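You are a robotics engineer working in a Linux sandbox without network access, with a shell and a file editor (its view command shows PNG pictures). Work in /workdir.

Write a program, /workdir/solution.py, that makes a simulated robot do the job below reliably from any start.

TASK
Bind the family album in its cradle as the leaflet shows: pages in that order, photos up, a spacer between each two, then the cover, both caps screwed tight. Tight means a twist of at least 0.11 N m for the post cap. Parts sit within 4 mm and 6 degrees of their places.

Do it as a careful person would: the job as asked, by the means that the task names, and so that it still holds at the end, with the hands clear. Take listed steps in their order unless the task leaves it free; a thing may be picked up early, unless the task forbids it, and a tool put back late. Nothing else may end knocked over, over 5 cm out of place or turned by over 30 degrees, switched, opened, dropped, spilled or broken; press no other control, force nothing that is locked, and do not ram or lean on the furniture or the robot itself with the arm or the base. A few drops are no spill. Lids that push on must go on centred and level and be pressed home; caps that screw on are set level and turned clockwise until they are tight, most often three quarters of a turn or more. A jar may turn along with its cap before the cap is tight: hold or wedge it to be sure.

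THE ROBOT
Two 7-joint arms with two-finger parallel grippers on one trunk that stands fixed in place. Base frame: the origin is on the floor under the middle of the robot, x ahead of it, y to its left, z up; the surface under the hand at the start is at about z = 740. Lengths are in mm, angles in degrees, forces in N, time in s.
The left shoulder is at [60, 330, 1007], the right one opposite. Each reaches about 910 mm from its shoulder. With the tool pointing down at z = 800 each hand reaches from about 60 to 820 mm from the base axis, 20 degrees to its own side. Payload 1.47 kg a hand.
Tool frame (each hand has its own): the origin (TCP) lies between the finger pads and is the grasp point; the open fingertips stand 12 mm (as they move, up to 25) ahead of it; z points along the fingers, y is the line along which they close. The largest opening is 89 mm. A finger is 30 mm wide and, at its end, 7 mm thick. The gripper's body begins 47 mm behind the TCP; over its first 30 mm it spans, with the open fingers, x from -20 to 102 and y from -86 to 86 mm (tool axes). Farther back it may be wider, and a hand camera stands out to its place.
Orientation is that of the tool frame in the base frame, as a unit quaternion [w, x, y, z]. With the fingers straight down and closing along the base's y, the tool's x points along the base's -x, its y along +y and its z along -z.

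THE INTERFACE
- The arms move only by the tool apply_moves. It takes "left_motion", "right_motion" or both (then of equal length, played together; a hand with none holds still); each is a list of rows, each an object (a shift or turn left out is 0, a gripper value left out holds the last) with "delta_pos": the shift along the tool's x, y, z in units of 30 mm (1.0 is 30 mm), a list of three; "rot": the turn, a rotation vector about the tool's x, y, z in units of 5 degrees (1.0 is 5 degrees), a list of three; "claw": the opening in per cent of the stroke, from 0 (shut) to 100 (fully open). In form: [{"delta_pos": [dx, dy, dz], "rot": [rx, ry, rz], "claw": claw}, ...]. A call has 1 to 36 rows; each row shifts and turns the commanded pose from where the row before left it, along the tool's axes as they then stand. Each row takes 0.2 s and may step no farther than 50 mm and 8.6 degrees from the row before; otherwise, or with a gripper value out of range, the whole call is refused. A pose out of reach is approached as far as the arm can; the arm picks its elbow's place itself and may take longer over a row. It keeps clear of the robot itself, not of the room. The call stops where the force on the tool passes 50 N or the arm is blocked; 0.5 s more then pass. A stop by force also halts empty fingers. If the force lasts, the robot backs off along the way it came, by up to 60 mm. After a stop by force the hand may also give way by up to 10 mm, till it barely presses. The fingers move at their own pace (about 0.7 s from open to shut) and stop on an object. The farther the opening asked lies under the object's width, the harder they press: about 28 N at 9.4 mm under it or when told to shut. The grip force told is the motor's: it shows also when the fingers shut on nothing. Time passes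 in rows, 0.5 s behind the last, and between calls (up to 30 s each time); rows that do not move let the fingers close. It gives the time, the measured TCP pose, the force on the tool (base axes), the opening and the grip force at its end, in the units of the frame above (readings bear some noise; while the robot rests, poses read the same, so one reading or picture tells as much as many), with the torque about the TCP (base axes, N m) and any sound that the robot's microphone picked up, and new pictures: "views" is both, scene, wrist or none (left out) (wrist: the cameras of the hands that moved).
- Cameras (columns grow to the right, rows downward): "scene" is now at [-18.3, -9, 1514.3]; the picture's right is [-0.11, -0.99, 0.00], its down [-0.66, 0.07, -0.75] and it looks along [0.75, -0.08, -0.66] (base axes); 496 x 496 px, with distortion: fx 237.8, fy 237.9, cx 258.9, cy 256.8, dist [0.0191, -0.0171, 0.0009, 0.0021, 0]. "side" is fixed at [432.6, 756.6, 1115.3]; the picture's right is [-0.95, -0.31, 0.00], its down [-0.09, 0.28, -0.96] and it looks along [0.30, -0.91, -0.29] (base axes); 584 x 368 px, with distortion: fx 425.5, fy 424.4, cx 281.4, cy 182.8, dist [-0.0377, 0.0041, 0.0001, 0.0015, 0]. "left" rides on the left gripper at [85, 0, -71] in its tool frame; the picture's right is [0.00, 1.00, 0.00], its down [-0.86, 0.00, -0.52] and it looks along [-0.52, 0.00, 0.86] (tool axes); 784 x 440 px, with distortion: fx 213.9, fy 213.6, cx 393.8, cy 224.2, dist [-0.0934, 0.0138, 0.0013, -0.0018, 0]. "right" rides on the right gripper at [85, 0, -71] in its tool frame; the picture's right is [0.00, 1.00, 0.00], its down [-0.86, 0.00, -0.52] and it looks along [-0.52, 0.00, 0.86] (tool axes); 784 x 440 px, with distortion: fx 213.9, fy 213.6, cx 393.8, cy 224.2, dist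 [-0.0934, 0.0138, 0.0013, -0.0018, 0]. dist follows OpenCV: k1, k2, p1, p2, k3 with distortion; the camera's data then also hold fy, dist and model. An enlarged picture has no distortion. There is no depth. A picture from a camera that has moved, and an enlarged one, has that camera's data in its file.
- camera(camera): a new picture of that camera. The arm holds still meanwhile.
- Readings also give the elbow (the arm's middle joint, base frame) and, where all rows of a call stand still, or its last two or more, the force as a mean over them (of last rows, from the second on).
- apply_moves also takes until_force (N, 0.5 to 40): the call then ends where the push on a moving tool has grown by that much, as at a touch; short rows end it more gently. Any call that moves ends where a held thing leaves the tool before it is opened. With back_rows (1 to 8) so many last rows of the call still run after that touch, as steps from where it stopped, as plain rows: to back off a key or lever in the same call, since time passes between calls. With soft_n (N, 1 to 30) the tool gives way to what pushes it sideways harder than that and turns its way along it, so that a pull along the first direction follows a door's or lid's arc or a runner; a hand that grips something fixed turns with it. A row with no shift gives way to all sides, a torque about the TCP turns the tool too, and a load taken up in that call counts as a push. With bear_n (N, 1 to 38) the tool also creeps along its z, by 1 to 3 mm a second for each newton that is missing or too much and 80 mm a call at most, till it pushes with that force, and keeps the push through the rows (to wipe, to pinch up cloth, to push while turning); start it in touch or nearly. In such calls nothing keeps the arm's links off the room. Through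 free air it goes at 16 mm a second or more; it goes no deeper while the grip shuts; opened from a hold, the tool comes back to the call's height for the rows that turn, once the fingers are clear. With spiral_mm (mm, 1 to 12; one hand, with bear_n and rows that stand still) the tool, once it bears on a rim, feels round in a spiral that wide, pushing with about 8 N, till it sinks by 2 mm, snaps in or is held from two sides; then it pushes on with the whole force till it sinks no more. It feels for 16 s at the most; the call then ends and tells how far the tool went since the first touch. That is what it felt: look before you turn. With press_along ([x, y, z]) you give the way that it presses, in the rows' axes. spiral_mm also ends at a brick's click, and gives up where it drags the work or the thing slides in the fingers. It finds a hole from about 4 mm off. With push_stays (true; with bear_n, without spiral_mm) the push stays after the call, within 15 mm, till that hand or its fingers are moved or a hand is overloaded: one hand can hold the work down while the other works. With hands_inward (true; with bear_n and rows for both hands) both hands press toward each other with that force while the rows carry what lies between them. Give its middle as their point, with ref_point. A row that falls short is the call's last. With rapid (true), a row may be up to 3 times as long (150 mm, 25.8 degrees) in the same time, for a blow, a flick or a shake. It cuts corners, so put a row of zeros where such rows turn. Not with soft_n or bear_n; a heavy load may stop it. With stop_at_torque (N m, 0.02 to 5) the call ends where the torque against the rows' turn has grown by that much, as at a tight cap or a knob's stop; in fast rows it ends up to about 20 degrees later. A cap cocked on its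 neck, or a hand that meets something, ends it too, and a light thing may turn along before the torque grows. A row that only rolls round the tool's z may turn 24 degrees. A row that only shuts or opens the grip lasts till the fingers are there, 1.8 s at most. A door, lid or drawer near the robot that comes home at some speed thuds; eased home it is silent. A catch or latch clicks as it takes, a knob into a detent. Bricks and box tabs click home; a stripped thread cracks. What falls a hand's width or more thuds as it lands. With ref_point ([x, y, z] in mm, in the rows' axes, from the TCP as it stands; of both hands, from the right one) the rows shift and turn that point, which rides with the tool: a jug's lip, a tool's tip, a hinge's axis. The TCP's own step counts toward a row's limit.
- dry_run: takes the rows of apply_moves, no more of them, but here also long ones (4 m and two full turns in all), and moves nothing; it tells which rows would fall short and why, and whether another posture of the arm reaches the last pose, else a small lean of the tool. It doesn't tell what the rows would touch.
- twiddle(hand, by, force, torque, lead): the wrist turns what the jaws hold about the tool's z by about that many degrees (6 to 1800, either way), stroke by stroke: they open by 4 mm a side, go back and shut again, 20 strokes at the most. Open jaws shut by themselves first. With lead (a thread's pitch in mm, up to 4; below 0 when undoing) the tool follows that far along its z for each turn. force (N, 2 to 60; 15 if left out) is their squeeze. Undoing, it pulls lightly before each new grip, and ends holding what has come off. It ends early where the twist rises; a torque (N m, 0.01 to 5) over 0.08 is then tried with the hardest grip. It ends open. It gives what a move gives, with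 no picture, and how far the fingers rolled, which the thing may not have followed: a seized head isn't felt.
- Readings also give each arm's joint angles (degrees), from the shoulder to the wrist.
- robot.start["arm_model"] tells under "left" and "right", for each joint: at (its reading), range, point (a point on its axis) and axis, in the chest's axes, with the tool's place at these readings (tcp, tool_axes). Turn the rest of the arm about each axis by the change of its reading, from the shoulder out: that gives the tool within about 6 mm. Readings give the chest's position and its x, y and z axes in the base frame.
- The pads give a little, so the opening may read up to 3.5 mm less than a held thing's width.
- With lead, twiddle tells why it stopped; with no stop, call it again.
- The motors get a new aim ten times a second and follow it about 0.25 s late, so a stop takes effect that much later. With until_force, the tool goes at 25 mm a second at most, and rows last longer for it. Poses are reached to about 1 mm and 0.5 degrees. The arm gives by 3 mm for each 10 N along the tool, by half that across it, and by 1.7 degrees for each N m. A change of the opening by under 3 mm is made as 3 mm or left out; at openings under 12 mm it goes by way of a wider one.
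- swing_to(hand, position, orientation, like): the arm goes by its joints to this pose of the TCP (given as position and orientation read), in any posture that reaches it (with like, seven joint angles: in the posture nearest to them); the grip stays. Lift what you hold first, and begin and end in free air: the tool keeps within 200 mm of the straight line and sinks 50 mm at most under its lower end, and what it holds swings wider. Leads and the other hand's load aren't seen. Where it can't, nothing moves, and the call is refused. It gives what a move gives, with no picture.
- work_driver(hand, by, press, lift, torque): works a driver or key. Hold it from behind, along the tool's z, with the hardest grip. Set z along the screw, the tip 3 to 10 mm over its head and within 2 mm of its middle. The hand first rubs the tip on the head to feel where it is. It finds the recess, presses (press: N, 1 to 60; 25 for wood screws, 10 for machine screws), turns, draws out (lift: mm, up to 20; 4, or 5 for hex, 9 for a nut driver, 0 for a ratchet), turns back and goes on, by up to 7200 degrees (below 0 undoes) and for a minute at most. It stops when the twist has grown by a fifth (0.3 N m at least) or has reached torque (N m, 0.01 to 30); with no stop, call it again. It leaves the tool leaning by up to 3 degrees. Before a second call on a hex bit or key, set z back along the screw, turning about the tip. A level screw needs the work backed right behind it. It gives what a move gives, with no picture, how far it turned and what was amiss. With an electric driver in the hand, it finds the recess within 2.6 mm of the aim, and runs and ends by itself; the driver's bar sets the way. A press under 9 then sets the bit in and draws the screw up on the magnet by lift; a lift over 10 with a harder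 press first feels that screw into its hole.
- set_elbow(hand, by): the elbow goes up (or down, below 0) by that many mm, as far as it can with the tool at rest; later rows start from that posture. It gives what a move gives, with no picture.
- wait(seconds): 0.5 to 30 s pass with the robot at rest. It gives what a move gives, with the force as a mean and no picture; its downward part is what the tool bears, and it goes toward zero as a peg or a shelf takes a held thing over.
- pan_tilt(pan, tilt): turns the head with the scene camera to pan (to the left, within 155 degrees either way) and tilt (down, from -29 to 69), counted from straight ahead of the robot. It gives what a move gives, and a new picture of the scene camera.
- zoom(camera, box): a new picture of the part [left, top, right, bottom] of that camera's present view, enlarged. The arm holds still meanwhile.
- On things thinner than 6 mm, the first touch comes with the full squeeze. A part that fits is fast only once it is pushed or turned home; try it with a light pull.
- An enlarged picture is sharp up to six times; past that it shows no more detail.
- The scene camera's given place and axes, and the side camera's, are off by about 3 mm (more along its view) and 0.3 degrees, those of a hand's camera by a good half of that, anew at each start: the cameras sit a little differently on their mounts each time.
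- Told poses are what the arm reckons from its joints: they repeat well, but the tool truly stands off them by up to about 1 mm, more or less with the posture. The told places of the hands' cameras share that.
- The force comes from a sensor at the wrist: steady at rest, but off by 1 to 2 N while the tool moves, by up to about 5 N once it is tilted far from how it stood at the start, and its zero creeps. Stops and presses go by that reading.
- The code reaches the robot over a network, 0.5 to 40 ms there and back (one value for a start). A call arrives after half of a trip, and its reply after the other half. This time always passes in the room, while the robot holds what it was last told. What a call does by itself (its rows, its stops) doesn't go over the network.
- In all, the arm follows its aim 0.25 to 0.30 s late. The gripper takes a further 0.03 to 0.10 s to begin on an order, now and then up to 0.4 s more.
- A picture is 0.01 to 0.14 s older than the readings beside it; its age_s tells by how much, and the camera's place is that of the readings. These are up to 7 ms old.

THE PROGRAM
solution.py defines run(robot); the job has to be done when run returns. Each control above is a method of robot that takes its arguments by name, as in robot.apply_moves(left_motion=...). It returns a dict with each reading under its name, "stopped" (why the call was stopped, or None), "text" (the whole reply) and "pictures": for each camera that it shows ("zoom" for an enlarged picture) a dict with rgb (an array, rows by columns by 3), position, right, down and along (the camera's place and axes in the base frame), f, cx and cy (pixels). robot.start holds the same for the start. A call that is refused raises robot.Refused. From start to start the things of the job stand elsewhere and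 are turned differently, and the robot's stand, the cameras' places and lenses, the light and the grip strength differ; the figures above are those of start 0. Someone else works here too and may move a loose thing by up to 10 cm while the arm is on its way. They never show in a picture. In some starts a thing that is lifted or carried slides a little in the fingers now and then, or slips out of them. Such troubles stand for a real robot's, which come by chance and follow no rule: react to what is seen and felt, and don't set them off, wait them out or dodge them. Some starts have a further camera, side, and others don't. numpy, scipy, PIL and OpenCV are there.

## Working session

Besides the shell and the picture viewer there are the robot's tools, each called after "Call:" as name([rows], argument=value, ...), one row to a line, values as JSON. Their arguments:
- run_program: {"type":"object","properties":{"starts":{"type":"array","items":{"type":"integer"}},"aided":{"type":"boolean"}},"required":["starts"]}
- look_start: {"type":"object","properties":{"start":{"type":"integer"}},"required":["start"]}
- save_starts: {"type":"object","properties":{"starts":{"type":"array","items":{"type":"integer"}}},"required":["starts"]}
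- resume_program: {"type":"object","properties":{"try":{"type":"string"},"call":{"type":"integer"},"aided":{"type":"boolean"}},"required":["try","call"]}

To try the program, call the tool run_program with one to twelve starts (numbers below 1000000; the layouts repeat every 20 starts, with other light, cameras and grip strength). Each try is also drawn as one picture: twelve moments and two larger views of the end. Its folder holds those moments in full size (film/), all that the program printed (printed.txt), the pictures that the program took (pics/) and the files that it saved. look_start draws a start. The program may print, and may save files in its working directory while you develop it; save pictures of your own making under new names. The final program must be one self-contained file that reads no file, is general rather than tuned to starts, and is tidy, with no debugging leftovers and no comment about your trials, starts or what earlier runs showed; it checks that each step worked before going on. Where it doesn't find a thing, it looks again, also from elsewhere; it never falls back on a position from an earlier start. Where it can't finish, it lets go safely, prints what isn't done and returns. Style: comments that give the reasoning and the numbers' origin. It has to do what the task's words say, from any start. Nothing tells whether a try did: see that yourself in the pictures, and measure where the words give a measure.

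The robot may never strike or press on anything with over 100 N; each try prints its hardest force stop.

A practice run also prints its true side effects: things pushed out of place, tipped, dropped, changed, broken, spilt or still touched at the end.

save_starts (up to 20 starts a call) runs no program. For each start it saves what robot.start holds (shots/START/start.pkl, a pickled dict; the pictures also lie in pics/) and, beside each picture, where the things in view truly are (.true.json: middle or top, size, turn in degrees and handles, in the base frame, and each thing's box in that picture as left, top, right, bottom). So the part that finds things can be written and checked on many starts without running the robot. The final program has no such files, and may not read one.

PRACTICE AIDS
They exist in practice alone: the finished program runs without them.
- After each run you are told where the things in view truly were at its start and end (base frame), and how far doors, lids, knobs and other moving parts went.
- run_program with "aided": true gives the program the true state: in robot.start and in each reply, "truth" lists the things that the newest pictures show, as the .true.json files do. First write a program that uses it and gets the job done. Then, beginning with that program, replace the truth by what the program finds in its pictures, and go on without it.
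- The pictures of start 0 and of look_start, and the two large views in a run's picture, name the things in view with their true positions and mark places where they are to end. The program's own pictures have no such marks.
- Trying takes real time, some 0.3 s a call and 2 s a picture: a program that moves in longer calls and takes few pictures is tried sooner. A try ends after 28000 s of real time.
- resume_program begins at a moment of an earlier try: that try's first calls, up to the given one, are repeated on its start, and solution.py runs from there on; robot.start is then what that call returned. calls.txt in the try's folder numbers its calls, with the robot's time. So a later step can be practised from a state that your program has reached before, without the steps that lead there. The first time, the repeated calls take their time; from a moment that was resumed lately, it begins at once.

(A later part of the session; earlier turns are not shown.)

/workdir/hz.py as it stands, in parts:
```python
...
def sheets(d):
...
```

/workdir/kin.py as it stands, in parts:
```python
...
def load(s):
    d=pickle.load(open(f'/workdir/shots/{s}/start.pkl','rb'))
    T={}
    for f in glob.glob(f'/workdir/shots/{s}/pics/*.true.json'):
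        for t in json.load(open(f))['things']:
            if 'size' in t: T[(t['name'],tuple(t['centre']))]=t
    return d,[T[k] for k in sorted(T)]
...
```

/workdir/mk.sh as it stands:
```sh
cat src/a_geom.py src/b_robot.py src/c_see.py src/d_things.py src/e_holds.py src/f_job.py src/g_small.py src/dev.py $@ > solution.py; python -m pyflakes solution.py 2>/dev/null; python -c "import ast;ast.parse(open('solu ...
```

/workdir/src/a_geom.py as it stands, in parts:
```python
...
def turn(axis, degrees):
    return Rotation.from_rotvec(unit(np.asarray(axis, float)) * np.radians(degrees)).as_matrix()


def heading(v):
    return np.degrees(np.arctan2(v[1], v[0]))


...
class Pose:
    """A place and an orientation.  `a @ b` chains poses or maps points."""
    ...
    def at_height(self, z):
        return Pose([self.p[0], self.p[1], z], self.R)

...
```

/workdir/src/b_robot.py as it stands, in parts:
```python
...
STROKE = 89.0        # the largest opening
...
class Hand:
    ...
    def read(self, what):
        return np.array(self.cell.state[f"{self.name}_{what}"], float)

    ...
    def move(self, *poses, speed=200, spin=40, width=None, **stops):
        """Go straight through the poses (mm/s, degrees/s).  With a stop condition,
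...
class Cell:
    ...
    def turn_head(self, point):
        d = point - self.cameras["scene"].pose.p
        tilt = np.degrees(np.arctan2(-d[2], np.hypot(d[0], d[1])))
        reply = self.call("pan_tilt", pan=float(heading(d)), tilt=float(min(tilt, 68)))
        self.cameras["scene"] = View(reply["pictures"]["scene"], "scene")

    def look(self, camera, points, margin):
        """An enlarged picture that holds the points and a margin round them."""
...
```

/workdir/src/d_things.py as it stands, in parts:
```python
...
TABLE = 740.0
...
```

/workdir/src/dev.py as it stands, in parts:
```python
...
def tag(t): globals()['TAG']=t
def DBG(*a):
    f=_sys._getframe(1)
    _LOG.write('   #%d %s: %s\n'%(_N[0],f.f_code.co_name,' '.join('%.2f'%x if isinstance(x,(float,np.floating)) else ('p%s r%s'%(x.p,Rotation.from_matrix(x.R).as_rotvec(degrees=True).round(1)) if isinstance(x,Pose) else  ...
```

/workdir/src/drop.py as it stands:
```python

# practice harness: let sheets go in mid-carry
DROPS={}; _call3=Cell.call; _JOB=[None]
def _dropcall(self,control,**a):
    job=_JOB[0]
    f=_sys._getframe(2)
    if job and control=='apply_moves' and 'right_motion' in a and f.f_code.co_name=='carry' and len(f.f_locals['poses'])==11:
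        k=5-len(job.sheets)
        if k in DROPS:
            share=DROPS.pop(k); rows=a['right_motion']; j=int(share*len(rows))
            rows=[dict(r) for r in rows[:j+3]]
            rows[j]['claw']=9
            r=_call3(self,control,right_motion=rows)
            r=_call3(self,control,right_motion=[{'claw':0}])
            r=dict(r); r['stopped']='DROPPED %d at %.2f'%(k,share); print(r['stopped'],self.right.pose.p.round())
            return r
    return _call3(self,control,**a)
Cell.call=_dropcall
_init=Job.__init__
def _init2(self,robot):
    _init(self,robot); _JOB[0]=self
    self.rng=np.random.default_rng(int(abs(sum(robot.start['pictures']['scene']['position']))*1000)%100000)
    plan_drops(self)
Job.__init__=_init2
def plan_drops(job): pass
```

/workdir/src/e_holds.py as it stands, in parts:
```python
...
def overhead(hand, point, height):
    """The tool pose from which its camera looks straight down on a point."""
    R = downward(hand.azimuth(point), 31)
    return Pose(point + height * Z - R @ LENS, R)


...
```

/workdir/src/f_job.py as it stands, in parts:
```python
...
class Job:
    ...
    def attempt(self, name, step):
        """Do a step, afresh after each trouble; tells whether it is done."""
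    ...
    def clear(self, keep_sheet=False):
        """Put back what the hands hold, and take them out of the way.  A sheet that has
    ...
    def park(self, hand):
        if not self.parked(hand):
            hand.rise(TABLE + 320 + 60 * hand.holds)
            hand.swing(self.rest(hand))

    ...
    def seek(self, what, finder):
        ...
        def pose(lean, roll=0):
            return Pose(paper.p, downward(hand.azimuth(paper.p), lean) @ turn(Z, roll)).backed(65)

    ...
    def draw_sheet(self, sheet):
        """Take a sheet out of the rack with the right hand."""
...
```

Call:
run_program(starts=[304,903,1008,1070,1284,1019,1042,1094,1099,1141,1091,1063])

```text
start 304: the program ran to its end; ended at 786 s after 481 calls; force stops 0; side effects: none; picture: runs/055_start304/film.png
truly, at the start (base frame, mm): album page middle [603.0, -221.0, 840.0], turned 8.0 degrees; spacer strip middle [699.0, 377.0, 756.0], turned -99.0 degrees; album page middle [686.0, -210.0, 840.0], turned 8.0 degrees; spacer strip middle [691.0, 323.0, 756.0], turned -99.0 degrees; album page middle [562.0, -227.0, 840.0], turned 8.0 degrees; spacer strip middle [682.0, 269.0, 756.0], turned -99.0 degrees; album page middle [646.0, -216.0, 840.0], turned 8.0 degrees; album cover middle [722.0, -205.0, 840.0], turned -173.0 degrees; post cap middle [607.0, 372.0, 750.0], turned 81.0 degrees; post cap middle [581.0, 314.0, 750.0], turned 28.0 degrees; album back middle [660.0, 70.0, 800.0], turned -90.0 degrees; binding cradle middle [660.0, 70.0, 765.0], turned -90.0 degrees; binding tray middle [669.0, 326.0, 747.0], turned -99.0 degrees
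truly, at the end (base frame, mm): album page middle [659.0, 70.0, 790.0], turned -91.0 degrees; spacer strip middle [661.0, 150.0, 796.0], turned -91.0 degrees; album page middle [659.0, 70.0, 795.0], turned -91.0 degrees; spacer strip middle [661.0, 150.0, 801.0], turned -91.0 degrees; album page middle [659.0, 72.0, 800.0], turned -91.0 degrees; spacer strip middle [660.0, 149.0, 791.0], turned -90.0 degrees; album page middle [660.0, 72.0, 804.0], turned -91.0 degrees; album cover middle [660.0, 72.0, 806.0], turned -91.0 degrees; post cap middle [700.0, 149.0, 813.0], turned 46.0 degrees; post cap middle [620.0, 149.0, 813.0], turned -6.0 degrees
The album is bound.

start 903: the program ran to its end; ended at 748 s after 483 calls; force stops 0; side effects: none; picture: runs/055_start903/film.png
truly, at the start (base frame, mm): album page middle [493.0, -163.0, 840.0], turned -10.0 degrees; spacer strip middle [572.0, 435.0, 756.0], turned -90.0 degrees; album page middle [576.0, -178.0, 840.0], turned -10.0 degrees; spacer strip middle [572.0, 380.0, 756.0], turned -90.0 degrees; album page middle [452.0, -156.0, 840.0], turned -10.0 degrees; spacer strip middle [572.0, 325.0, 756.0], turned -90.0 degrees; album page middle [536.0, -171.0, 840.0], turned -10.0 degrees; album cover middle [611.0, -184.0, 840.0], turned 169.0 degrees; post cap middle [482.0, 415.0, 750.0], turned 90.0 degrees; post cap middle [482.0, 345.0, 750.0], turned 90.0 degrees; album back middle [560.0, 120.0, 800.0], turned -90.0 degrees; binding cradle middle [560.0, 120.0, 765.0], turned -90.0 degrees
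truly, at the end (base frame, mm): album page middle [559.0, 121.0, 790.0], turned -90.0 degrees; spacer strip middle [559.0, 201.0, 801.0], turned -90.0 degrees; album page middle [559.0, 121.0, 795.0], turned -90.0 degrees; spacer strip middle [560.0, 199.0, 796.0], turned -90.0 degrees; album page middle [559.0, 123.0, 800.0], turned -90.0 degrees; spacer strip middle [560.0, 200.0, 791.0], turned -90.0 degrees; album page middle [560.0, 123.0, 804.0], turned -90.0 degrees; album cover middle [560.0, 123.0, 806.0], turned -90.0 degrees; post cap middle [599.0, 200.0, 813.0], turned 35.0 degrees; post cap middle [519.0, 200.0, 813.0], turned 33.0 degrees; binding tray middle [550.0, 380.0, 747.0], turned -90.0 degrees
the cover: the right hand did not get to [ 609. -208.  977.]: stopped in row 5 (right hand): the held thing left the tool; the commanded pose is now the measured one
The album is bound.

start 1008: the program ran to its end; ended at 765 s after 467 calls; force stops 0; side effects: none; picture: runs/055_start1008/film.png
truly, at the start (base frame, mm): album page middle [579.0, -292.0, 840.0], turned 25.0 degrees; spacer strip middle [710.0, 329.0, 756.0], turned -99.0 degrees; album page middle [656.0, -257.0, 840.0], turned 25.0 degrees; spacer strip middle [701.0, 275.0, 756.0], turned -99.0 degrees; album page middle [541.0, -310.0, 840.0], turned 25.0 degrees; spacer strip middle [692.0, 220.0, 756.0], turned -99.0 degrees; album page middle [619.0, -274.0, 840.0], turned 25.0 degrees; album cover middle [688.0, -242.0, 840.0], turned -156.0 degrees; post cap middle [618.0, 323.0, 750.0], turned 81.0 degrees; post cap middle [607.0, 254.0, 750.0], turned 81.0 degrees; album back middle [660.0, 20.0, 800.0], turned -90.0 degrees; binding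 cradle middle [660.0, 20.0, 765.0], turned -90.0 degrees; page rack middle [612.0, -277.0, 758.0], turned -65.0 degrees; binding tray middle [679.0, 278.0, 747.0], turned -99.0 degrees
truly, at the end (base frame, mm): album page middle [659.0, 21.0, 790.0], turned -90.0 degrees; spacer strip middle [661.0, 100.0, 796.0], turned -90.0 degrees; album page middle [660.0, 21.0, 795.0], turned -90.0 degrees; spacer strip middle [661.0, 100.0, 801.0], turned -90.0 degrees; album page middle [660.0, 21.0, 800.0], turned -90.0 degrees; spacer strip middle [661.0, 100.0, 791.0], turned -90.0 degrees; album page middle [660.0, 22.0, 804.0], turned -90.0 degrees; album cover middle [660.0, 22.0, 806.0], turned -90.0 degrees; post cap middle [620.0, 100.0, 813.0], turned 46.0 degrees; post cap middle [700.0, 99.0, 813.0], turned 50.0 degrees
The album is bound.

start 1070: the program ran to its end; ended at 737 s after 473 calls; force stops 0; side effects: none; picture: runs/055_start1070/film.png
truly, at the start (base frame, mm): album page middle [488.0, -243.0, 840.0], turned 17.0 degrees; spacer strip middle [544.0, 378.0, 756.0], turned -94.0 degrees; album page middle [568.0, -219.0, 840.0], turned 17.0 degrees; spacer strip middle [540.0, 323.0, 756.0], turned -94.0 degrees; album page middle [447.0, -255.0, 840.0], turned 17.0 degrees; spacer strip middle [537.0, 268.0, 756.0], turned -94.0 degrees; album page middle [529.0, -231.0, 840.0], turned 17.0 degrees; album cover middle [602.0, -209.0, 840.0], turned -164.0 degrees; post cap middle [453.0, 364.0, 750.0], turned 86.0 degrees; post cap middle [448.0, 294.0, 750.0], turned 86.0 degrees; page rack middle [522.0, -233.0, 758.0], turned -73.0 degrees; album back middle [560.0, 70.0, 800.0], turned -90.0 degrees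; binding cradle middle [560.0, 70.0, 765.0], turned -90.0 degrees
truly, at the end (base frame, mm): album page middle [559.0, 70.0, 790.0], turned -91.0 degrees; spacer strip middle [561.0, 149.0, 801.0], turned -91.0 degrees; album page middle [559.0, 70.0, 795.0], turned -91.0 degrees; spacer strip middle [560.0, 149.0, 796.0], turned -91.0 degrees; album page middle [559.0, 71.0, 800.0], turned -91.0 degrees; spacer strip middle [561.0, 149.0, 791.0], turned -90.0 degrees; album page middle [559.0, 71.0, 804.0], turned -91.0 degrees; album cover middle [560.0, 71.0, 806.0], turned -91.0 degrees; post cap middle [600.0, 148.0, 813.0], turned 26.0 degrees; post cap middle [520.0, 149.0, 813.0], turned 26.0 degrees; binding tray middle [518.0, 325.0, 747.0], turned -94.0 degrees
The album is bound.

start 1284: the program ran to its end; ended at 941 s after 601 calls; force stops 0; side effects: none; picture: runs/055_start1284/film.png
truly, at the start (base frame, mm): album page middle [603.0, -221.0, 840.0], turned 8.0 degrees; spacer strip middle [699.0, 377.0, 756.0], turned -99.0 degrees; album page middle [686.0, -210.0, 840.0], turned 8.0 degrees; spacer strip middle [691.0, 323.0, 756.0], turned -99.0 degrees; album page middle [562.0, -227.0, 840.0], turned 8.0 degrees; spacer strip middle [682.0, 269.0, 756.0], turned -99.0 degrees; album page middle [646.0, -216.0, 840.0], turned 8.0 degrees; album cover middle [722.0, -205.0, 840.0], turned -173.0 degrees; post cap middle [607.0, 372.0, 750.0], turned 81.0 degrees; post cap middle [581.0, 314.0, 750.0], turned 28.0 degrees; album back middle [660.0, 70.0, 800.0], turned -90.0 degrees; binding cradle middle [660.0, 70.0, 765.0], turned -90.0 degrees; binding tray middle [669.0, 326.0, 747.0], turned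 -99.0 degrees
truly, at the end (base frame, mm): album page middle [659.0, 71.0, 790.0], turned -90.0 degrees; spacer strip middle [660.0, 150.0, 801.0], turned -90.0 degrees; album page middle [659.0, 71.0, 795.0], turned -90.0 degrees; spacer strip middle [660.0, 149.0, 791.0], turned -91.0 degrees; album page middle [659.0, 72.0, 800.0], turned -90.0 degrees; spacer strip middle [660.0, 150.0, 796.0], turned -90.0 degrees; album page middle [659.0, 72.0, 804.0], turned -90.0 degrees; album cover middle [660.0, 72.0, 806.0], turned -90.0 degrees; post cap middle [619.0, 150.0, 813.0], turned 32.0 degrees; post cap middle [699.0, 149.0, 813.0], turned -13.0 degrees
spacer 3: it has moved
spacer 3: it cannot be seen in the hand
The album is bound.

start 1019: the program ran to its end; ended at 758 s after 471 calls; force stops 0; side effects: none; picture: runs/055_start1019/film.png
truly, at the start (base frame, mm): album page middle [561.0, -337.0, 840.0], turned 10.0 degrees; spacer strip middle [647.0, 280.0, 756.0], turned -96.0 degrees; album page middle [644.0, -323.0, 840.0], turned 10.0 degrees; spacer strip middle [641.0, 226.0, 756.0], turned -96.0 degrees; album page middle [520.0, -345.0, 840.0], turned 10.0 degrees; spacer strip middle [635.0, 171.0, 756.0], turned -96.0 degrees; album page middle [604.0, -330.0, 840.0], turned 10.0 degrees; album cover middle [679.0, -317.0, 840.0], turned -171.0 degrees; post cap middle [556.0, 270.0, 750.0], turned 84.0 degrees; post cap middle [548.0, 201.0, 750.0], turned 84.0 degrees; album back middle [610.0, -30.0, 800.0], turned -90.0 degrees; binding cradle middle [610.0, -30.0, 765.0], turned -90.0 degrees; binding tray middle [619.0, 228.0, 747.0], turned -96.0 degrees; page rack middle [597.0, -331.0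, 758.0], turned -80.0 degrees; album leaflet middle [906.0, 17.0, 873.0], turned -98.0 degrees
truly, at the end (base frame, mm): album page middle [609.0, -29.0, 790.0], turned -91.0 degrees; spacer strip middle [611.0, 49.0, 791.0], turned -90.0 degrees; album page middle [609.0, -29.0, 795.0], turned -90.0 degrees; spacer strip middle [611.0, 50.0, 796.0], turned -90.0 degrees; album page middle [610.0, -28.0, 800.0], turned -90.0 degrees; spacer strip middle [610.0, 50.0, 801.0], turned -90.0 degrees; album page middle [610.0, -28.0, 804.0], turned -90.0 degrees; album cover middle [610.0, -28.0, 806.0], turned -90.0 degrees; post cap middle [570.0, 49.0, 813.0], turned 26.0 degrees; post cap middle [650.0, 49.0, 813.0], turned 36.0 degrees
The album is bound.

start 1042: the program ran to its end; ended at 851 s after 582 calls; force stops 0; side effects: none; picture: runs/055_start1042/film.png
truly, at the start (base frame, mm): album page middle [430.0, -271.0, 840.0], turned -9.0 degrees; spacer strip middle [522.0, 335.0, 756.0], turned -90.0 degrees; album page middle [513.0, -285.0, 840.0], turned -9.0 degrees; spacer strip middle [522.0, 280.0, 756.0], turned -90.0 degrees; album page middle [389.0, -264.0, 840.0], turned -9.0 degrees; spacer strip middle [522.0, 225.0, 756.0], turned -90.0 degrees; album page middle [473.0, -278.0, 840.0], turned -9.0 degrees; album cover middle [548.0, -291.0, 840.0], turned 170.0 degrees; post cap middle [432.0, 315.0, 750.0], turned 90.0 degrees; post cap middle [432.0, 245.0, 750.0], turned 90.0 degrees; album back middle [510.0, 20.0, 800.0], turned -90.0 degrees; binding cradle middle [510.0, 20.0, 765.0], turned -90.0 degrees; binding tray middle [500.0, 280.0, 747.0], turned -90.0 degrees; page rack middle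 [466.0, -277.0, 758.0], turned -99.0 degrees; album leaflet middle [790.0, 53.0, 873.0], turned -106.0 degrees
truly, at the end (base frame, mm): album page middle [509.0, 22.0, 790.0], turned -90.0 degrees; spacer strip middle [509.0, 101.0, 801.0], turned -90.0 degrees; album page middle [509.0, 22.0, 795.0], turned -90.0 degrees; spacer strip middle [510.0, 100.0, 796.0], turned -90.0 degrees; album page middle [509.0, 22.0, 800.0], turned -90.0 degrees; spacer strip middle [510.0, 101.0, 791.0], turned -90.0 degrees; album page middle [508.0, 23.0, 804.0], turned -90.0 degrees; album cover middle [509.0, 22.0, 806.0], turned -90.0 degrees; post cap middle [549.0, 100.0, 813.0], turned 20.0 degrees; post cap middle [469.0, 100.0, 813.0], turned -6.0 degrees; page rack middle [466.0, -277.0, 758.0], turned -99.0 degrees; binding tray middle [500.0, 280.0, 747.0], turned -90.0 degrees
the cover: the right hand did not get to [ 546. -315.  977.]: stopped in row 5 (right hand): the held thing left the tool; the commanded pose is now the measured one
the near cap: it is not where it was
the near cap: it does not go on its post
The album is bound.

start 1094: the program ran to its end; ended at 766 s after 484 calls; force stops 0; side effects: none; picture: runs/055_start1094/film.png
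truly, at the start (base frame, mm): album page middle [548.0, -226.0, 840.0], turned 0.0 degrees; spacer strip middle [625.0, 385.0, 756.0], turned -97.0 degrees; album page middle [632.0, -226.0, 840.0], turned 0.0 degrees; spacer strip middle [618.0, 330.0, 756.0], turned -97.0 degrees; album page middle [506.0, -226.0, 840.0], turned 0.0 degrees; spacer strip middle [612.0, 275.0, 756.0], turned -97.0 degrees; album page middle [591.0, -226.0, 840.0], turned 0.0 degrees; album cover middle [667.0, -226.0, 840.0], turned 179.0 degrees; post cap middle [533.0, 375.0, 750.0], turned 83.0 degrees; post cap middle [525.0, 306.0, 750.0], turned 83.0 degrees; album back middle [610.0, 70.0, 800.0], turned -90.0 degrees; binding cradle middle [610.0, 70.0, 765.0], turned -90.0 degrees; page rack middle [584.0, -226.0, 758.0], turned -90.0 degrees
truly, at the end (base frame, mm): album page middle [609.0, 71.0, 790.0], turned -90.0 degrees; spacer strip middle [611.0, 149.0, 791.0], turned -90.0 degrees; album page middle [609.0, 71.0, 795.0], turned -90.0 degrees; spacer strip middle [610.0, 150.0, 801.0], turned -90.0 degrees; album page middle [610.0, 72.0, 800.0], turned -90.0 degrees; spacer strip middle [611.0, 150.0, 796.0], turned -90.0 degrees; album page middle [610.0, 72.0, 804.0], turned -90.0 degrees; album cover middle [611.0, 72.0, 806.0], turned -90.0 degrees; post cap middle [570.0, 149.0, 813.0], turned 38.0 degrees; post cap middle [650.0, 149.0, 813.0], turned 43.0 degrees
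The album is bound.

start 1099: the program ran to its end; ended at 754 s after 475 calls; force stops 0; side effects: none; picture: runs/055_start1099/film.png
truly, at the start (base frame, mm): album page middle [561.0, -337.0, 840.0], turned 10.0 degrees; spacer strip middle [647.0, 280.0, 756.0], turned -96.0 degrees; album page middle [644.0, -323.0, 840.0], turned 10.0 degrees; spacer strip middle [641.0, 226.0, 756.0], turned -96.0 degrees; album page middle [520.0, -345.0, 840.0], turned 10.0 degrees; spacer strip middle [635.0, 171.0, 756.0], turned -96.0 degrees; album page middle [604.0, -330.0, 840.0], turned 10.0 degrees; album cover middle [679.0, -317.0, 840.0], turned -171.0 degrees; post cap middle [556.0, 270.0, 750.0], turned 84.0 degrees; post cap middle [548.0, 201.0, 750.0], turned 84.0 degrees; album back middle [610.0, -30.0, 800.0], turned -90.0 degrees; binding cradle middle [610.0, -30.0, 765.0], turned -90.0 degrees; page rack middle [597.0, -331.0, 758.0], turned -80.0 degrees; binding tray middle [619.0, 228.0, 747.0], turned -96.0 degrees
truly, at the end (base frame, mm): album page middle [609.0, -29.0, 790.0], turned -90.0 degrees; spacer strip middle [610.0, 50.0, 801.0], turned -90.0 degrees; album page middle [609.0, -28.0, 795.0], turned -90.0 degrees; spacer strip middle [610.0, 50.0, 791.0], turned -90.0 degrees; album page middle [609.0, -28.0, 800.0], turned -90.0 degrees; spacer strip middle [610.0, 50.0, 796.0], turned -90.0 degrees; album page middle [609.0, -28.0, 804.0], turned -90.0 degrees; album cover middle [609.0, -28.0, 806.0], turned -90.0 degrees; post cap middle [569.0, 50.0, 813.0], turned 21.0 degrees; post cap middle [649.0, 49.0, 813.0], turned 30.0 degrees
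The album is bound.

start 1141: the program ran to its end; ended at 263 s after 186 calls; force stops 0; side effects: none; picture: runs/055_start1141/film.png
truly, at the start (base frame, mm): album page middle [492.0, -317.0, 840.0], turned -5.0 degrees; spacer strip middle [559.0, 284.0, 756.0], turned -94.0 degrees; album page middle [576.0, -324.0, 840.0], turned -5.0 degrees; spacer strip middle [555.0, 229.0, 756.0], turned -94.0 degrees; album page middle [451.0, -313.0, 840.0], turned -5.0 degrees; spacer strip middle [551.0, 174.0, 756.0], turned -94.0 degrees; album page middle [536.0, -321.0, 840.0], turned -5.0 degrees; album cover middle [612.0, -327.0, 840.0], turned 174.0 degrees; post cap middle [468.0, 271.0, 750.0], turned 86.0 degrees; post cap middle [463.0, 201.0, 750.0], turned 86.0 degrees; album back middle [560.0, -30.0, 800.0], turned -90.0 degrees; binding cradle middle [560.0, -30.0, 765.0], turned -90.0 degrees; page rack middle [529.0, -320.0, 758.0], turned -95.0 degrees; binding tray middle [533.0, 231.0, 747.0], turned -94.0 degrees
truly, at the end (base frame, mm): album page middle [560.0, -35.0, 790.0], turned -89.0 degrees; spacer strip middle [559.0, 284.0, 756.0], turned -94.0 degrees; album page middle [596.0, -348.0, 863.0], turned -5.0 degrees; spacer strip middle [555.0, 229.0, 756.0], turned -94.0 degrees; album page middle [451.0, -313.0, 840.0], turned -5.0 degrees; spacer strip middle [560.0, 44.0, 791.0], turned -89.0 degrees; album page middle [536.0, -321.0, 840.0], turned -5.0 degrees; album cover middle [616.0, -328.0, 840.0], turned -5.0 degrees; post cap middle [468.0, 271.0, 750.0], turned 86.0 degrees; post cap middle [463.0, 201.0, 750.0], turned 86.0 degrees; page rack middle [529.0, -320.0, 758.0], turned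 -95.0 degrees
page 2: the right hand did not get to [ 583. -351. 1147.]: stopped in row 6 (right hand): the held thing left the tool; the commanded pose is now the measured one
page 2: it is not in the right hand
page 2: it is not in the right hand
page 2: it is not in the right hand
page 2: it is not in the right hand
page 2: it is not in the right hand
page 2: it is not in the right hand
page 2: it is not in the right hand
Not done: page 2; spacer 2; page 3; spacer 3; page 4; the cover; squaring the album in its cradle; the far cap; the near cap; the last check of the album's place

start 1091: the program ran to its end; ended at 763 s after 478 calls; force stops 0; side effects: none; picture: runs/055_start1091/film.png
truly, at the start (base frame, mm): album page middle [483.0, -146.0, 840.0], turned -1.0 degrees; spacer strip middle [557.0, 434.0, 756.0], turned -93.0 degrees; album page middle [567.0, -147.0, 840.0], turned -1.0 degrees; spacer strip middle [554.0, 379.0, 756.0], turned -93.0 degrees; album page middle [441.0, -145.0, 840.0], turned -1.0 degrees; spacer strip middle [551.0, 325.0, 756.0], turned -93.0 degrees; album page middle [526.0, -146.0, 840.0], turned -1.0 degrees; album cover middle [602.0, -148.0, 840.0], turned 178.0 degrees; post cap middle [451.0, 433.0, 750.0], turned -115.0 degrees; post cap middle [462.0, 349.0, 750.0], turned 87.0 degrees; album back middle [560.0, 120.0, 800.0], turned -90.0 degrees; binding cradle middle [560.0, 120.0, 765.0], turned -90.0 degrees; binding tray middle [532.0, 381.0, 747.0], turned -93.0 degrees; page rack middle [519.0, -146.0, 758.0], turned -91.0 degrees
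truly, at the end (base frame, mm): album page middle [559.0, 121.0, 790.0], turned -90.0 degrees; spacer strip middle [560.0, 200.0, 801.0], turned -90.0 degrees; album page middle [559.0, 121.0, 795.0], turned -90.0 degrees; spacer strip middle [560.0, 200.0, 791.0], turned -90.0 degrees; album page middle [559.0, 122.0, 800.0], turned -90.0 degrees; spacer strip middle [559.0, 200.0, 796.0], turned -90.0 degrees; album page middle [559.0, 122.0, 804.0], turned -90.0 degrees; album cover middle [559.0, 122.0, 806.0], turned -90.0 degrees; post cap middle [519.0, 199.0, 813.0], turned -169.0 degrees; post cap middle [599.0, 199.0, 813.0], turned 39.0 degrees; binding tray middle [532.0, 381.0, 747.0], turned -93.0 degrees
The album is bound.

start 1063: the program ran to its end; ended at 777 s after 497 calls; force stops 0; side effects: none; picture: runs/055_start1063/film.png
truly, at the start (base frame, mm): album page middle [493.0, -163.0, 840.0], turned -10.0 degrees; spacer strip middle [572.0, 435.0, 756.0], turned -90.0 degrees; album page middle [576.0, -178.0, 840.0], turned -10.0 degrees; spacer strip middle [572.0, 380.0, 756.0], turned -90.0 degrees; album page middle [452.0, -156.0, 840.0], turned -10.0 degrees; spacer strip middle [572.0, 325.0, 756.0], turned -90.0 degrees; album page middle [536.0, -171.0, 840.0], turned -10.0 degrees; album cover middle [611.0, -184.0, 840.0], turned 169.0 degrees; post cap middle [482.0, 415.0, 750.0], turned 90.0 degrees; post cap middle [482.0, 345.0, 750.0], turned 90.0 degrees; album back middle [560.0, 120.0, 800.0], turned -90.0 degrees; binding cradle middle [560.0, 120.0, 765.0], turned -90.0 degrees
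truly, at the end (base frame, mm): album page middle [559.0, 121.0, 790.0], turned -90.0 degrees; spacer strip middle [560.0, 200.0, 801.0], turned -90.0 degrees; album page middle [559.0, 122.0, 795.0], turned -90.0 degrees; spacer strip middle [560.0, 200.0, 796.0], turned -90.0 degrees; album page middle [559.0, 122.0, 800.0], turned -90.0 degrees; spacer strip middle [560.0, 200.0, 791.0], turned -90.0 degrees; album page middle [559.0, 122.0, 804.0], turned -90.0 degrees; album cover middle [560.0, 122.0, 806.0], turned -90.0 degrees; post cap middle [519.0, 199.0, 813.0], turned 28.0 degrees; post cap middle [599.0, 199.0, 813.0], turned 42.0 degrees; binding tray middle [550.0, 380.0, 747.0], turned -90.0 degrees
page 2: the right hand did not get to [ 573. -202.  977.]: stopped in row 5 (right hand): the held thing left the tool; the commanded pose is now the measured one
the cover: the right hand did not get to [ 608. -209.  977.]: stopped in row 5 (right hand): the held thing left the tool; the commanded pose is now the measured one
The album is bound.
```

```bash
cd /workdir && cp -r src bak/src_055 && python - <<'E'
s=open('src/drop.py').read()
s=s.replace("""and f.f_code.co_name=='carry' and len(f.f_locals['poses'])==11:
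        k=5-len(job.sheets)
        if k in DROPS:
            share=DROPS.pop(k); rows""","""and f.f_code.co_name=='carry':
        k=5-len(job.sheets); stage=1 if len(f.f_locals['poses'])==11 else 0 if f.f_locals['pace'].get('speed')==100 else -5
        if k in DROPS and int(DROPS[k])==stage:
            share=DROPS.pop(k)%1; rows""").replace("'DROPPED %d at %.2f'%(k,share)","'DROPPED %d at %.2f'%(k,stage+share)").replace("; print(r['stopped'],self.right.pose.p.round())","")
s=s.replace("rows[j]['claw']=9","rows[j]['claw']=9; rows+=[{}]*(j+3-len(rows))")
open('src/drop.py','w').write(s)
E
cat > src/x11.py <<'E'
def plan_drops(job):
    for k in range(5): DROPS[k]=job.rng.uniform(0.0,0.9) if job.rng.random()<0.4 else 1+job.rng.uniform(0.0,0.45)
def run(robot):
    job=Job(robot); hand=job.right
    job.attempt('ready',job.get_ready)
    job.seek('rack',job.see_rack)
    rack=Pose(np.mean([s.pose.p for s in job.sheets],0),turn(Z,heading(job.sheets[0].pose.R[:,1])-90)).at_height(TABLE)
    for k in range(5):
        sheet=job.sheets[0]; why=''; known=[(s.name,s.colour,None if s.pose is None else (s.pose.p,s.pose.R)) for s in job.sheets]
        for job.again in range(2):
            try: job.draw_sheet(sheet)
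            except Trouble as w: why=str(w)
            last=hand.pose.p; job.clear()
            if 'DROPPED' in why or 'left the tool' in why: break
        else:
            DBG('SKIP',k,why); job.sheets.pop(0); continue
        region=[[x,y,TABLE+60] for x in (rack.p[0]-260,rack.p[0]+160) for y in (rack.p[1]-200,rack.p[1]+380)]
        job.cell.turn_head(rack.p+[0,90,60])
        tag('s%d'%k); views=[job.cell.look('scene',region,30)]
        for off in ((-130,190,0),(-130,-120,0),(110,-120,0)):
            hand.move(overhead(hand,rack@off,385),width=STROKE)
            tag('s%d'%k); views.append(job.cell.look('right',region,30))
        _pk.dump(dict(known=known,rack=(rack.p,rack.R),spine=(job.spine.p,job.spine.R),last=last,why=why,tags=[v.tag for v in views],truth=job.cell.state.get('truth'),call=_C[0]),open('stray%d.pk'%k,'wb'))
        job.park(hand); job.sheets.pop(0)
E
sh mk.sh src/drop.py src/x11.py
```

```text
(no output)
```

Call:
run_program(starts=[320,321,322,323,324,325,328,330,332,339], aided=true)

```text
start 320: the program ran to its end; ended at 235 s after 160 calls; force stops 0; side effects: album page pink on the floor; album page blue on the floor; album cover on the floor; picture: runs/056_start320/film.png
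truly, at the start (base frame, mm): album page middle [642.0, -302.0, 840.0], turned -7.0 degrees; spacer strip middle [722.0, 285.0, 756.0], turned -90.0 degrees; album page middle [725.0, -312.0, 840.0], turned -7.0 degrees; spacer strip middle [722.0, 230.0, 756.0], turned -90.0 degrees; album page middle [600.0, -298.0, 840.0], turned -7.0 degrees; spacer strip middle [722.0, 175.0, 756.0], turned -90.0 degrees; album page middle [685.0, -307.0, 840.0], turned -7.0 degrees; album cover middle [761.0, -316.0, 840.0], turned 173.0 degrees; post cap middle [621.0, 265.0, 750.0], turned 124.0 degrees; post cap middle [632.0, 195.0, 750.0], turned 90.0 degrees; page rack middle [678.0, -306.0, 758.0], turned -97.0 degrees; album back middle [710.0, -30.0, 800.0], turned -90.0 degrees; binding cradle middle [710.0, -30.0, 765.0], turned -90.0 degrees
truly, at the end (base frame, mm): album page middle [82.0, -679.0, 2.0], turned 56.0 degrees; spacer strip middle [722.0, 285.0, 756.0], turned -90.0 degrees; album page middle [579.0, 61.0, 5.0], turned 43.0 degrees; spacer strip middle [722.0, 230.0, 756.0], turned -90.0 degrees; album page middle [657.0, -446.0, 761.0], turned -33.0 degrees; spacer strip middle [722.0, 175.0, 756.0], turned -90.0 degrees; album page middle [768.0, -148.0, 781.0], turned 43.0 degrees; album cover middle [630.0, 0.0, 1.0], turned -62.0 degrees; post cap middle [621.0, 265.0, 750.0], turned 124.0 degrees; post cap middle [632.0, 195.0, 750.0], turned 90.0 degrees
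the right hand did not get to [ 605. -325. 1217.]: 18 mm and 0 degrees short

start 321: the program ran to its end; ended at 228 s after 156 calls; force stops 0; side effects: none; picture: runs/056_start321/film.png
truly, at the start (base frame, mm): album page middle [492.0, -317.0, 840.0], turned -5.0 degrees; spacer strip middle [559.0, 284.0, 756.0], turned -94.0 degrees; album page middle [576.0, -324.0, 840.0], turned -5.0 degrees; spacer strip middle [555.0, 229.0, 756.0], turned -94.0 degrees; album page middle [451.0, -313.0, 840.0], turned -5.0 degrees; spacer strip middle [551.0, 174.0, 756.0], turned -94.0 degrees; album page middle [536.0, -321.0, 840.0], turned -5.0 degrees; album cover middle [612.0, -327.0, 840.0], turned 174.0 degrees; post cap middle [468.0, 271.0, 750.0], turned 86.0 degrees; post cap middle [463.0, 201.0, 750.0], turned 86.0 degrees; album back middle [560.0, -30.0, 800.0], turned -90.0 degrees; binding cradle middle [560.0, -30.0, 765.0], turned -90.0 degrees; binding tray middle [533.0, 231.0, 747.0], turned -94.0 degrees; page rack middle [529.0, -320.0, 758.0], turned -95.0 degrees; album leaflet middle [857.0, 75.0, 873.0], turned -84.0 degrees
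truly, at the end (base frame, mm): album page middle [491.0, -330.0, 840.0], turned -5.0 degrees; spacer strip middle [559.0, 284.0, 756.0], turned -94.0 degrees; album page middle [601.0, -350.0, 840.0], turned -5.0 degrees; spacer strip middle [555.0, 229.0, 756.0], turned -94.0 degrees; album page middle [475.0, -282.0, 854.0], turned -5.0 degrees; spacer strip middle [551.0, 174.0, 756.0], turned -94.0 degrees; album page middle [485.0, -150.0, 775.0], turned -38.0 degrees; album cover middle [612.0, -329.0, 840.0], turned 10.0 degrees; post cap middle [468.0, 271.0, 750.0], turned 86.0 degrees; post cap middle [463.0, 201.0, 750.0], turned 86.0 degrees; page rack middle [529.0, -320.0, 758.0], turned -95.0 degrees

start 322: the program ran to its end; ended at 208 s after 151 calls; force stops 0; side effects: none; picture: runs/056_start322/film.png
truly, at the start (base frame, mm): album page middle [430.0, -271.0, 840.0], turned -9.0 degrees; spacer strip middle [522.0, 335.0, 756.0], turned -90.0 degrees; album page middle [513.0, -285.0, 840.0], turned -9.0 degrees; spacer strip middle [522.0, 280.0, 756.0], turned -90.0 degrees; album page middle [389.0, -264.0, 840.0], turned -9.0 degrees; spacer strip middle [522.0, 225.0, 756.0], turned -90.0 degrees; album page middle [473.0, -279.0, 840.0], turned -9.0 degrees; album cover middle [548.0, -291.0, 840.0], turned 170.0 degrees; post cap middle [432.0, 315.0, 750.0], turned 90.0 degrees; post cap middle [432.0, 245.0, 750.0], turned 90.0 degrees; album back middle [510.0, 20.0, 800.0], turned -90.0 degrees; binding cradle middle [510.0, 20.0, 765.0], turned -90.0 degrees; page rack middle [466.0, -277.0, 758.0], turned -99.0 degrees; album leaflet middle [790.0, 53.0, 873.0], turned -106.0 degrees; binding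 tray middle [500.0, 280.0, 747.0], turned -90.0 degrees
truly, at the end (base frame, mm): album page middle [518.0, -102.0, 778.0], turned 78.0 degrees; spacer strip middle [522.0, 335.0, 756.0], turned -90.0 degrees; album page middle [540.0, -292.0, 864.0], turned -9.0 degrees; spacer strip middle [522.0, 280.0, 756.0], turned -90.0 degrees; album page middle [438.0, -296.0, 818.0], turned 171.0 degrees; spacer strip middle [522.0, 225.0, 756.0], turned -90.0 degrees; album page middle [443.0, -274.0, 822.0], turned 171.0 degrees; album cover middle [556.0, -292.0, 840.0], turned -9.0 degrees; post cap middle [432.0, 315.0, 750.0], turned 90.0 degrees; post cap middle [432.0, 245.0, 750.0], turned 90.0 degrees; page rack middle [469.0, -278.0, 758.0], turned -99.0 degrees; binding tray middle [500.0, 280.0, 747.0], turned -90.0 degrees

start 323: the program ran to its end; ended at 220 s after 159 calls; force stops 0; side effects: album page blue on the floor; album cover on the floor; picture: runs/056_start323/film.png
truly, at the start (base frame, mm): album page middle [493.0, -164.0, 840.0], turned -10.0 degrees; spacer strip middle [572.0, 435.0, 756.0], turned -90.0 degrees; album page middle [576.0, -178.0, 840.0], turned -10.0 degrees; spacer strip middle [572.0, 380.0, 756.0], turned -90.0 degrees; album page middle [452.0, -156.0, 840.0], turned -10.0 degrees; spacer strip middle [572.0, 325.0, 756.0], turned -90.0 degrees; album page middle [536.0, -171.0, 840.0], turned -10.0 degrees; album cover middle [611.0, -184.0, 840.0], turned 169.0 degrees; post cap middle [482.0, 415.0, 750.0], turned 90.0 degrees; post cap middle [482.0, 345.0, 750.0], turned 90.0 degrees; album back middle [560.0, 120.0, 800.0], turned -90.0 degrees; binding cradle middle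 [560.0, 120.0, 765.0], turned -90.0 degrees; binding tray middle [550.0, 380.0, 747.0], turned -90.0 degrees; page rack middle [529.0, -170.0, 758.0], turned -100.0 degrees
truly, at the end (base frame, mm): album page middle [515.0, -168.0, 854.0], turned -10.0 degrees; spacer strip middle [572.0, 435.0, 756.0], turned -90.0 degrees; album page middle [197.0, -334.0, 5.0], turned -78.0 degrees; spacer strip middle [572.0, 380.0, 756.0], turned -90.0 degrees; album page middle [473.0, -267.0, 829.0], turned -28.0 degrees; spacer strip middle [572.0, 325.0, 756.0], turned -90.0 degrees; album page middle [536.0, -171.0, 840.0], turned -10.0 degrees; album cover middle [168.0, -345.0, 1.0], turned -91.0 degrees; post cap middle [482.0, 415.0, 750.0], turned 90.0 degrees; post cap middle [482.0, 345.0, 750.0], turned 90.0 degrees; binding tray middle [550.0, 380.0, 747.0], turned -90.0 degrees

start 324: the program ran to its end; ended at 224 s after 152 calls; force stops 0; side effects: album page blue on the floor; album cover on the floor; picture: runs/056_start324/film.png
truly, at the start (base frame, mm): album page middle [603.0, -221.0, 840.0], turned 8.0 degrees; spacer strip middle [699.0, 377.0, 756.0], turned -99.0 degrees; album page middle [686.0, -210.0, 840.0], turned 8.0 degrees; spacer strip middle [691.0, 323.0, 756.0], turned -99.0 degrees; album page middle [562.0, -227.0, 840.0], turned 8.0 degrees; spacer strip middle [682.0, 269.0, 756.0], turned -99.0 degrees; album page middle [646.0, -216.0, 840.0], turned 8.0 degrees; album cover middle [722.0, -205.0, 840.0], turned -173.0 degrees; post cap middle [607.0, 372.0, 750.0], turned 81.0 degrees; post cap middle [581.0, 314.0, 750.0], turned 28.0 degrees; page rack middle [639.0, -216.0, 758.0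], turned -82.0 degrees; album back middle [660.0, 70.0, 800.0], turned -90.0 degrees
truly, at the end (base frame, mm): album page middle [591.0, -235.0, 840.0], turned -172.0 degrees; spacer strip middle [699.0, 377.0, 756.0], turned -99.0 degrees; album page middle [548.0, -17.0, 2.0], turned 105.0 degrees; spacer strip middle [691.0, 323.0, 756.0], turned -99.0 degrees; album page middle [562.0, -227.0, 840.0], turned 8.0 degrees; spacer strip middle [682.0, 269.0, 756.0], turned -99.0 degrees; album page middle [690.0, -133.0, 772.0], turned -74.0 degrees; album cover middle [220.0, -138.0, 40.0], turned -172.0 degrees; post cap middle [607.0, 372.0, 750.0], turned 81.0 degrees; post cap middle [581.0, 314.0, 750.0], turned 28.0 degrees

start 325: the program ran to its end; ended at 205 s after 143 calls; force stops 0; side effects: none; picture: runs/056_start325/film.png
truly, at the start (base frame, mm): album page middle [546.0, -373.0, 840.0], turned 1.0 degrees; spacer strip middle [602.0, 232.0, 756.0], turned -93.0 degrees; album page middle [630.0, -371.0, 840.0], turned 1.0 degrees; spacer strip middle [599.0, 177.0, 756.0], turned -93.0 degrees; album page middle [504.0, -374.0, 840.0], turned 1.0 degrees; spacer strip middle [597.0, 123.0, 756.0], turned -93.0 degrees; album page middle [589.0, -372.0, 840.0], turned 1.0 degrees; album cover middle [665.0, -370.0, 840.0], turned -179.0 degrees; post cap middle [498.0, 205.0, 750.0], turned 91.0 degrees; post cap middle [505.0, 135.0, 750.0], turned -169.0 degrees; album back middle [610.0, -80.0, 800.0], turned -90.0 degrees; page rack middle [582.0, -372.0, 758.0], turned -89.0 degrees; binding cradle middle [610.0, -80.0, 765.0], turned -90.0 degrees; binding tray middle [577.0, 178.0, 747.0],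 turned -93.0 degrees
truly, at the end (base frame, mm): album page middle [529.0, -379.0, 840.0], turned -179.0 degrees; spacer strip middle [602.0, 232.0, 756.0], turned -93.0 degrees; album page middle [580.0, -387.0, 839.0], turned -179.0 degrees; spacer strip middle [599.0, 177.0, 756.0], turned -93.0 degrees; album page middle [487.0, -374.0, 840.0], turned -179.0 degrees; spacer strip middle [597.0, 123.0, 756.0], turned -93.0 degrees; album page middle [572.0, -372.0, 840.0], turned -179.0 degrees; album cover middle [564.0, -628.0, 741.0], turned -110.0 degrees; post cap middle [498.0, 205.0, 750.0], turned 91.0 degrees; post cap middle [505.0, 135.0, 750.0], turned -169.0 degrees; page rack middle [579.0, -372.0, 758.0], turned -89.0 degrees

start 328: the program ran to its end; ended at 227 s after 152 calls; force stops 0; side effects: album page blue on the floor; picture: runs/056_start328/film.png
truly, at the start (base frame, mm): album page middle [579.0, -292.0, 840.0], turned 25.0 degrees; spacer strip middle [710.0, 329.0, 756.0], turned -99.0 degrees; album page middle [656.0, -257.0, 840.0], turned 25.0 degrees; spacer strip middle [701.0, 275.0, 756.0], turned -99.0 degrees; album page middle [541.0, -310.0, 840.0], turned 25.0 degrees; spacer strip middle [692.0, 220.0, 756.0], turned -99.0 degrees; album page middle [619.0, -274.0, 840.0], turned 25.0 degrees; album cover middle [688.0, -242.0, 840.0], turned -156.0 degrees; post cap middle [618.0, 323.0, 750.0], turned 81.0 degrees; post cap middle [607.0, 254.0, 750.0], turned 81.0 degrees; album back middle [660.0, 20.0, 800.0], turned -90.0 degrees; binding cradle middle [660.0, 20.0, 765.0], turned -90.0 degrees; binding tray middle [679.0, 278.0, 747.0], turned -99.0 degrees; page rack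 middle [612.0, -277.0, 758.0], turned -65.0 degrees
truly, at the end (base frame, mm): album page middle [455.0, -369.0, 742.0], turned -59.0 degrees; spacer strip middle [710.0, 329.0, 756.0], turned -99.0 degrees; album page middle [189.0, -278.0, 2.0], turned 171.0 degrees; spacer strip middle [701.0, 275.0, 756.0], turned -99.0 degrees; album page middle [579.0, -295.0, 848.0], turned 25.0 degrees; spacer strip middle [692.0, 220.0, 756.0], turned -99.0 degrees; album page middle [619.0, -274.0, 840.0], turned 25.0 degrees; album cover middle [688.0, -242.0, 840.0], turned 25.0 degrees; post cap middle [618.0, 323.0, 750.0], turned 81.0 degrees; post cap middle [607.0, 254.0, 750.0], turned 81.0 degrees

start 330: the program ran to its end; ended at 210 s after 152 calls; force stops 0; side effects: album page blue on the floor; picture: runs/056_start330/film.png
truly, at the start (base frame, mm): album page middle [488.0, -243.0, 840.0], turned 17.0 degrees; spacer strip middle [544.0, 378.0, 756.0], turned -94.0 degrees; album page middle [568.0, -219.0, 840.0], turned 17.0 degrees; spacer strip middle [540.0, 323.0, 756.0], turned -94.0 degrees; album page middle [447.0, -255.0, 840.0], turned 17.0 degrees; spacer strip middle [537.0, 268.0, 756.0], turned -94.0 degrees; album page middle [529.0, -231.0, 840.0], turned 17.0 degrees; album cover middle [602.0, -209.0, 840.0], turned -164.0 degrees; post cap middle [453.0, 364.0, 750.0], turned 86.0 degrees; post cap middle [448.0, 294.0, 750.0], turned 86.0 degrees; page rack middle [522.0, -233.0, 758.0], turned -73.0 degrees; album back middle [560.0, 70.0, 800.0], turned -90.0 degrees; binding cradle middle [560.0, 70.0, 765.0], turned -90.0 degrees; binding tray middle [518.0, 325.0, 747.0], turned -94.0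 degrees
truly, at the end (base frame, mm): album page middle [474.0, -253.0, 840.0], turned -163.0 degrees; spacer strip middle [544.0, 378.0, 756.0], turned -94.0 degrees; album page middle [342.0, -62.0, 2.0], turned 26.0 degrees; spacer strip middle [540.0, 323.0, 756.0], turned -94.0 degrees; album page middle [432.0, -260.0, 840.0], turned -163.0 degrees; spacer strip middle [537.0, 268.0, 756.0], turned -94.0 degrees; album page middle [568.0, -221.0, 855.0], turned 17.0 degrees; album cover middle [606.0, -208.0, 840.0], turned 17.0 degrees; post cap middle [453.0, 364.0, 750.0], turned 86.0 degrees; post cap middle [448.0, 294.0, 750.0], turned 86.0 degrees; binding tray middle [518.0, 325.0, 747.0], turned -94.0 degrees

start 332: the program ran to its end; ended at 232 s after 158 calls; force stops 0; side effects: none; picture: runs/056_start332/film.png
truly, at the start (base frame, mm): album page middle [510.0, -208.0, 840.0], turned -20.0 degrees; spacer strip middle [571.0, 371.0, 756.0], turned -106.0 degrees; album page middle [589.0, -237.0, 840.0], turned -20.0 degrees; spacer strip middle [556.0, 318.0, 756.0], turned -106.0 degrees; album page middle [471.0, -193.0, 840.0], turned -20.0 degrees; spacer strip middle [541.0, 265.0, 756.0], turned -106.0 degrees; album page middle [551.0, -223.0, 840.0], turned -20.0 degrees; album cover middle [622.0, -249.0, 840.0], turned 159.0 degrees; post cap middle [461.0, 358.0, 750.0], turned 148.0 degrees; post cap middle [460.0, 308.0, 750.0], turned 74.0 degrees; album back middle [560.0, 70.0, 800.0], turned -90.0 degrees; binding cradle middle [560.0, 70.0, 765.0], turned -90.0 degrees; page rack middle [544.0, -220.0, 758.0], turned -110.0 degrees; binding tray middle [535.0, 324.0, 747.0], turned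 -106.0 degrees
truly, at the end (base frame, mm): album page middle [445.0, -162.0, 830.0], turned 159.0 degrees; spacer strip middle [571.0, 371.0, 756.0], turned -106.0 degrees; album page middle [540.0, -84.0, 797.0], turned -15.0 degrees; spacer strip middle [556.0, 318.0, 756.0], turned -106.0 degrees; album page middle [456.0, -188.0, 840.0], turned 159.0 degrees; spacer strip middle [541.0, 265.0, 756.0], turned -106.0 degrees; album page middle [471.0, -196.0, 838.0], turned 159.0 degrees; album cover middle [620.0, -247.0, 840.0], turned 159.0 degrees; post cap middle [461.0, 358.0, 750.0], turned 148.0 degrees; post cap middle [460.0, 308.0, 750.0], turned 74.0 degrees; binding tray middle [535.0, 324.0, 747.0], turned -106.0 degrees

start 339: the program ran to its end; ended at 224 s after 150 calls; force stops 0; side effects: none; picture: runs/056_start339/film.png
truly, at the start (base frame, mm): album page middle [561.0, -338.0, 840.0], turned 10.0 degrees; spacer strip middle [647.0, 280.0, 756.0], turned -96.0 degrees; album page middle [644.0, -323.0, 840.0], turned 10.0 degrees; spacer strip middle [641.0, 225.0, 756.0], turned -96.0 degrees; album page middle [520.0, -345.0, 840.0], turned 10.0 degrees; spacer strip middle [635.0, 171.0, 756.0], turned -96.0 degrees; album page middle [604.0, -330.0, 840.0], turned 10.0 degrees; album cover middle [679.0, -317.0, 840.0], turned -171.0 degrees; post cap middle [556.0, 270.0, 750.0], turned 84.0 degrees; post cap middle [548.0, 200.0, 750.0], turned 84.0 degrees; page rack middle [597.0, -331.0, 758.0], turned -80.0 degrees; album back middle [610.0, -30.0, 800.0], turned -90.0 degrees; binding cradle middle [610.0, -30.0, 765.0], turned -90.0 degrees; binding tray middle [619.0, 228.0, 747.0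], turned -96.0 degrees
truly, at the end (base frame, mm): album page middle [550.0, -356.0, 840.0], turned -170.0 degrees; spacer strip middle [647.0, 280.0, 756.0], turned -96.0 degrees; album page middle [502.0, -317.0, 802.0], turned 100.0 degrees; spacer strip middle [641.0, 225.0, 756.0], turned -96.0 degrees; album page middle [405.0, -396.0, 742.0], turned -79.0 degrees; spacer strip middle [635.0, 171.0, 756.0], turned -96.0 degrees; album page middle [590.0, -333.0, 840.0], turned -170.0 degrees; album cover middle [640.0, -350.0, 820.0], turned 100.0 degrees; post cap middle [556.0, 270.0, 750.0], turned 84.0 degrees; post cap middle [548.0, 200.0, 750.0], turned 84.0 degrees
```

```bash
cd /workdir && python - <<'E'
import glob,cv2,numpy as np,pickle
rows=[]
for d,k in (('321',0),('322',0)):
    fs=sorted(glob.glob(f'runs/056_start{d}/*_s{k}.jpg'))
    ims=[cv2.imread(f) for f in fs]; print([i.shape for i in ims])
    rows.append(np.hstack([cv2.resize(i,(int(i.shape[1]*260/i.shape[0]),260),interpolation=cv2.INTER_AREA) for i in ims]))
cv2.imwrite('v/a.jpg',np.vstack(rows))
s=pickle.load(open('runs/056_start321/stray0.pk','rb')); print(s['why'],[t for t in s['truth'] if 'page' in t['name']][0])
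E
nproc
```

```text
[(496, 496, 3), (443, 784, 3), (443, 784, 3), (443, 784, 3)]
[(496, 496, 3), (443, 784, 3), (443, 784, 3), (443, 784, 3)]
the right hand did not get to [ 496. -342. 1147.]: DROPPED 0 at 0.32 {'name': 'album page', 'centre': [491.0, -330.0, 840.0], 'size': [180.0, 130.0, 5.0], 'yaw': -5.0, 'tilt': 85, 'foot_top_z': [750.0, 930.0]}
2
```

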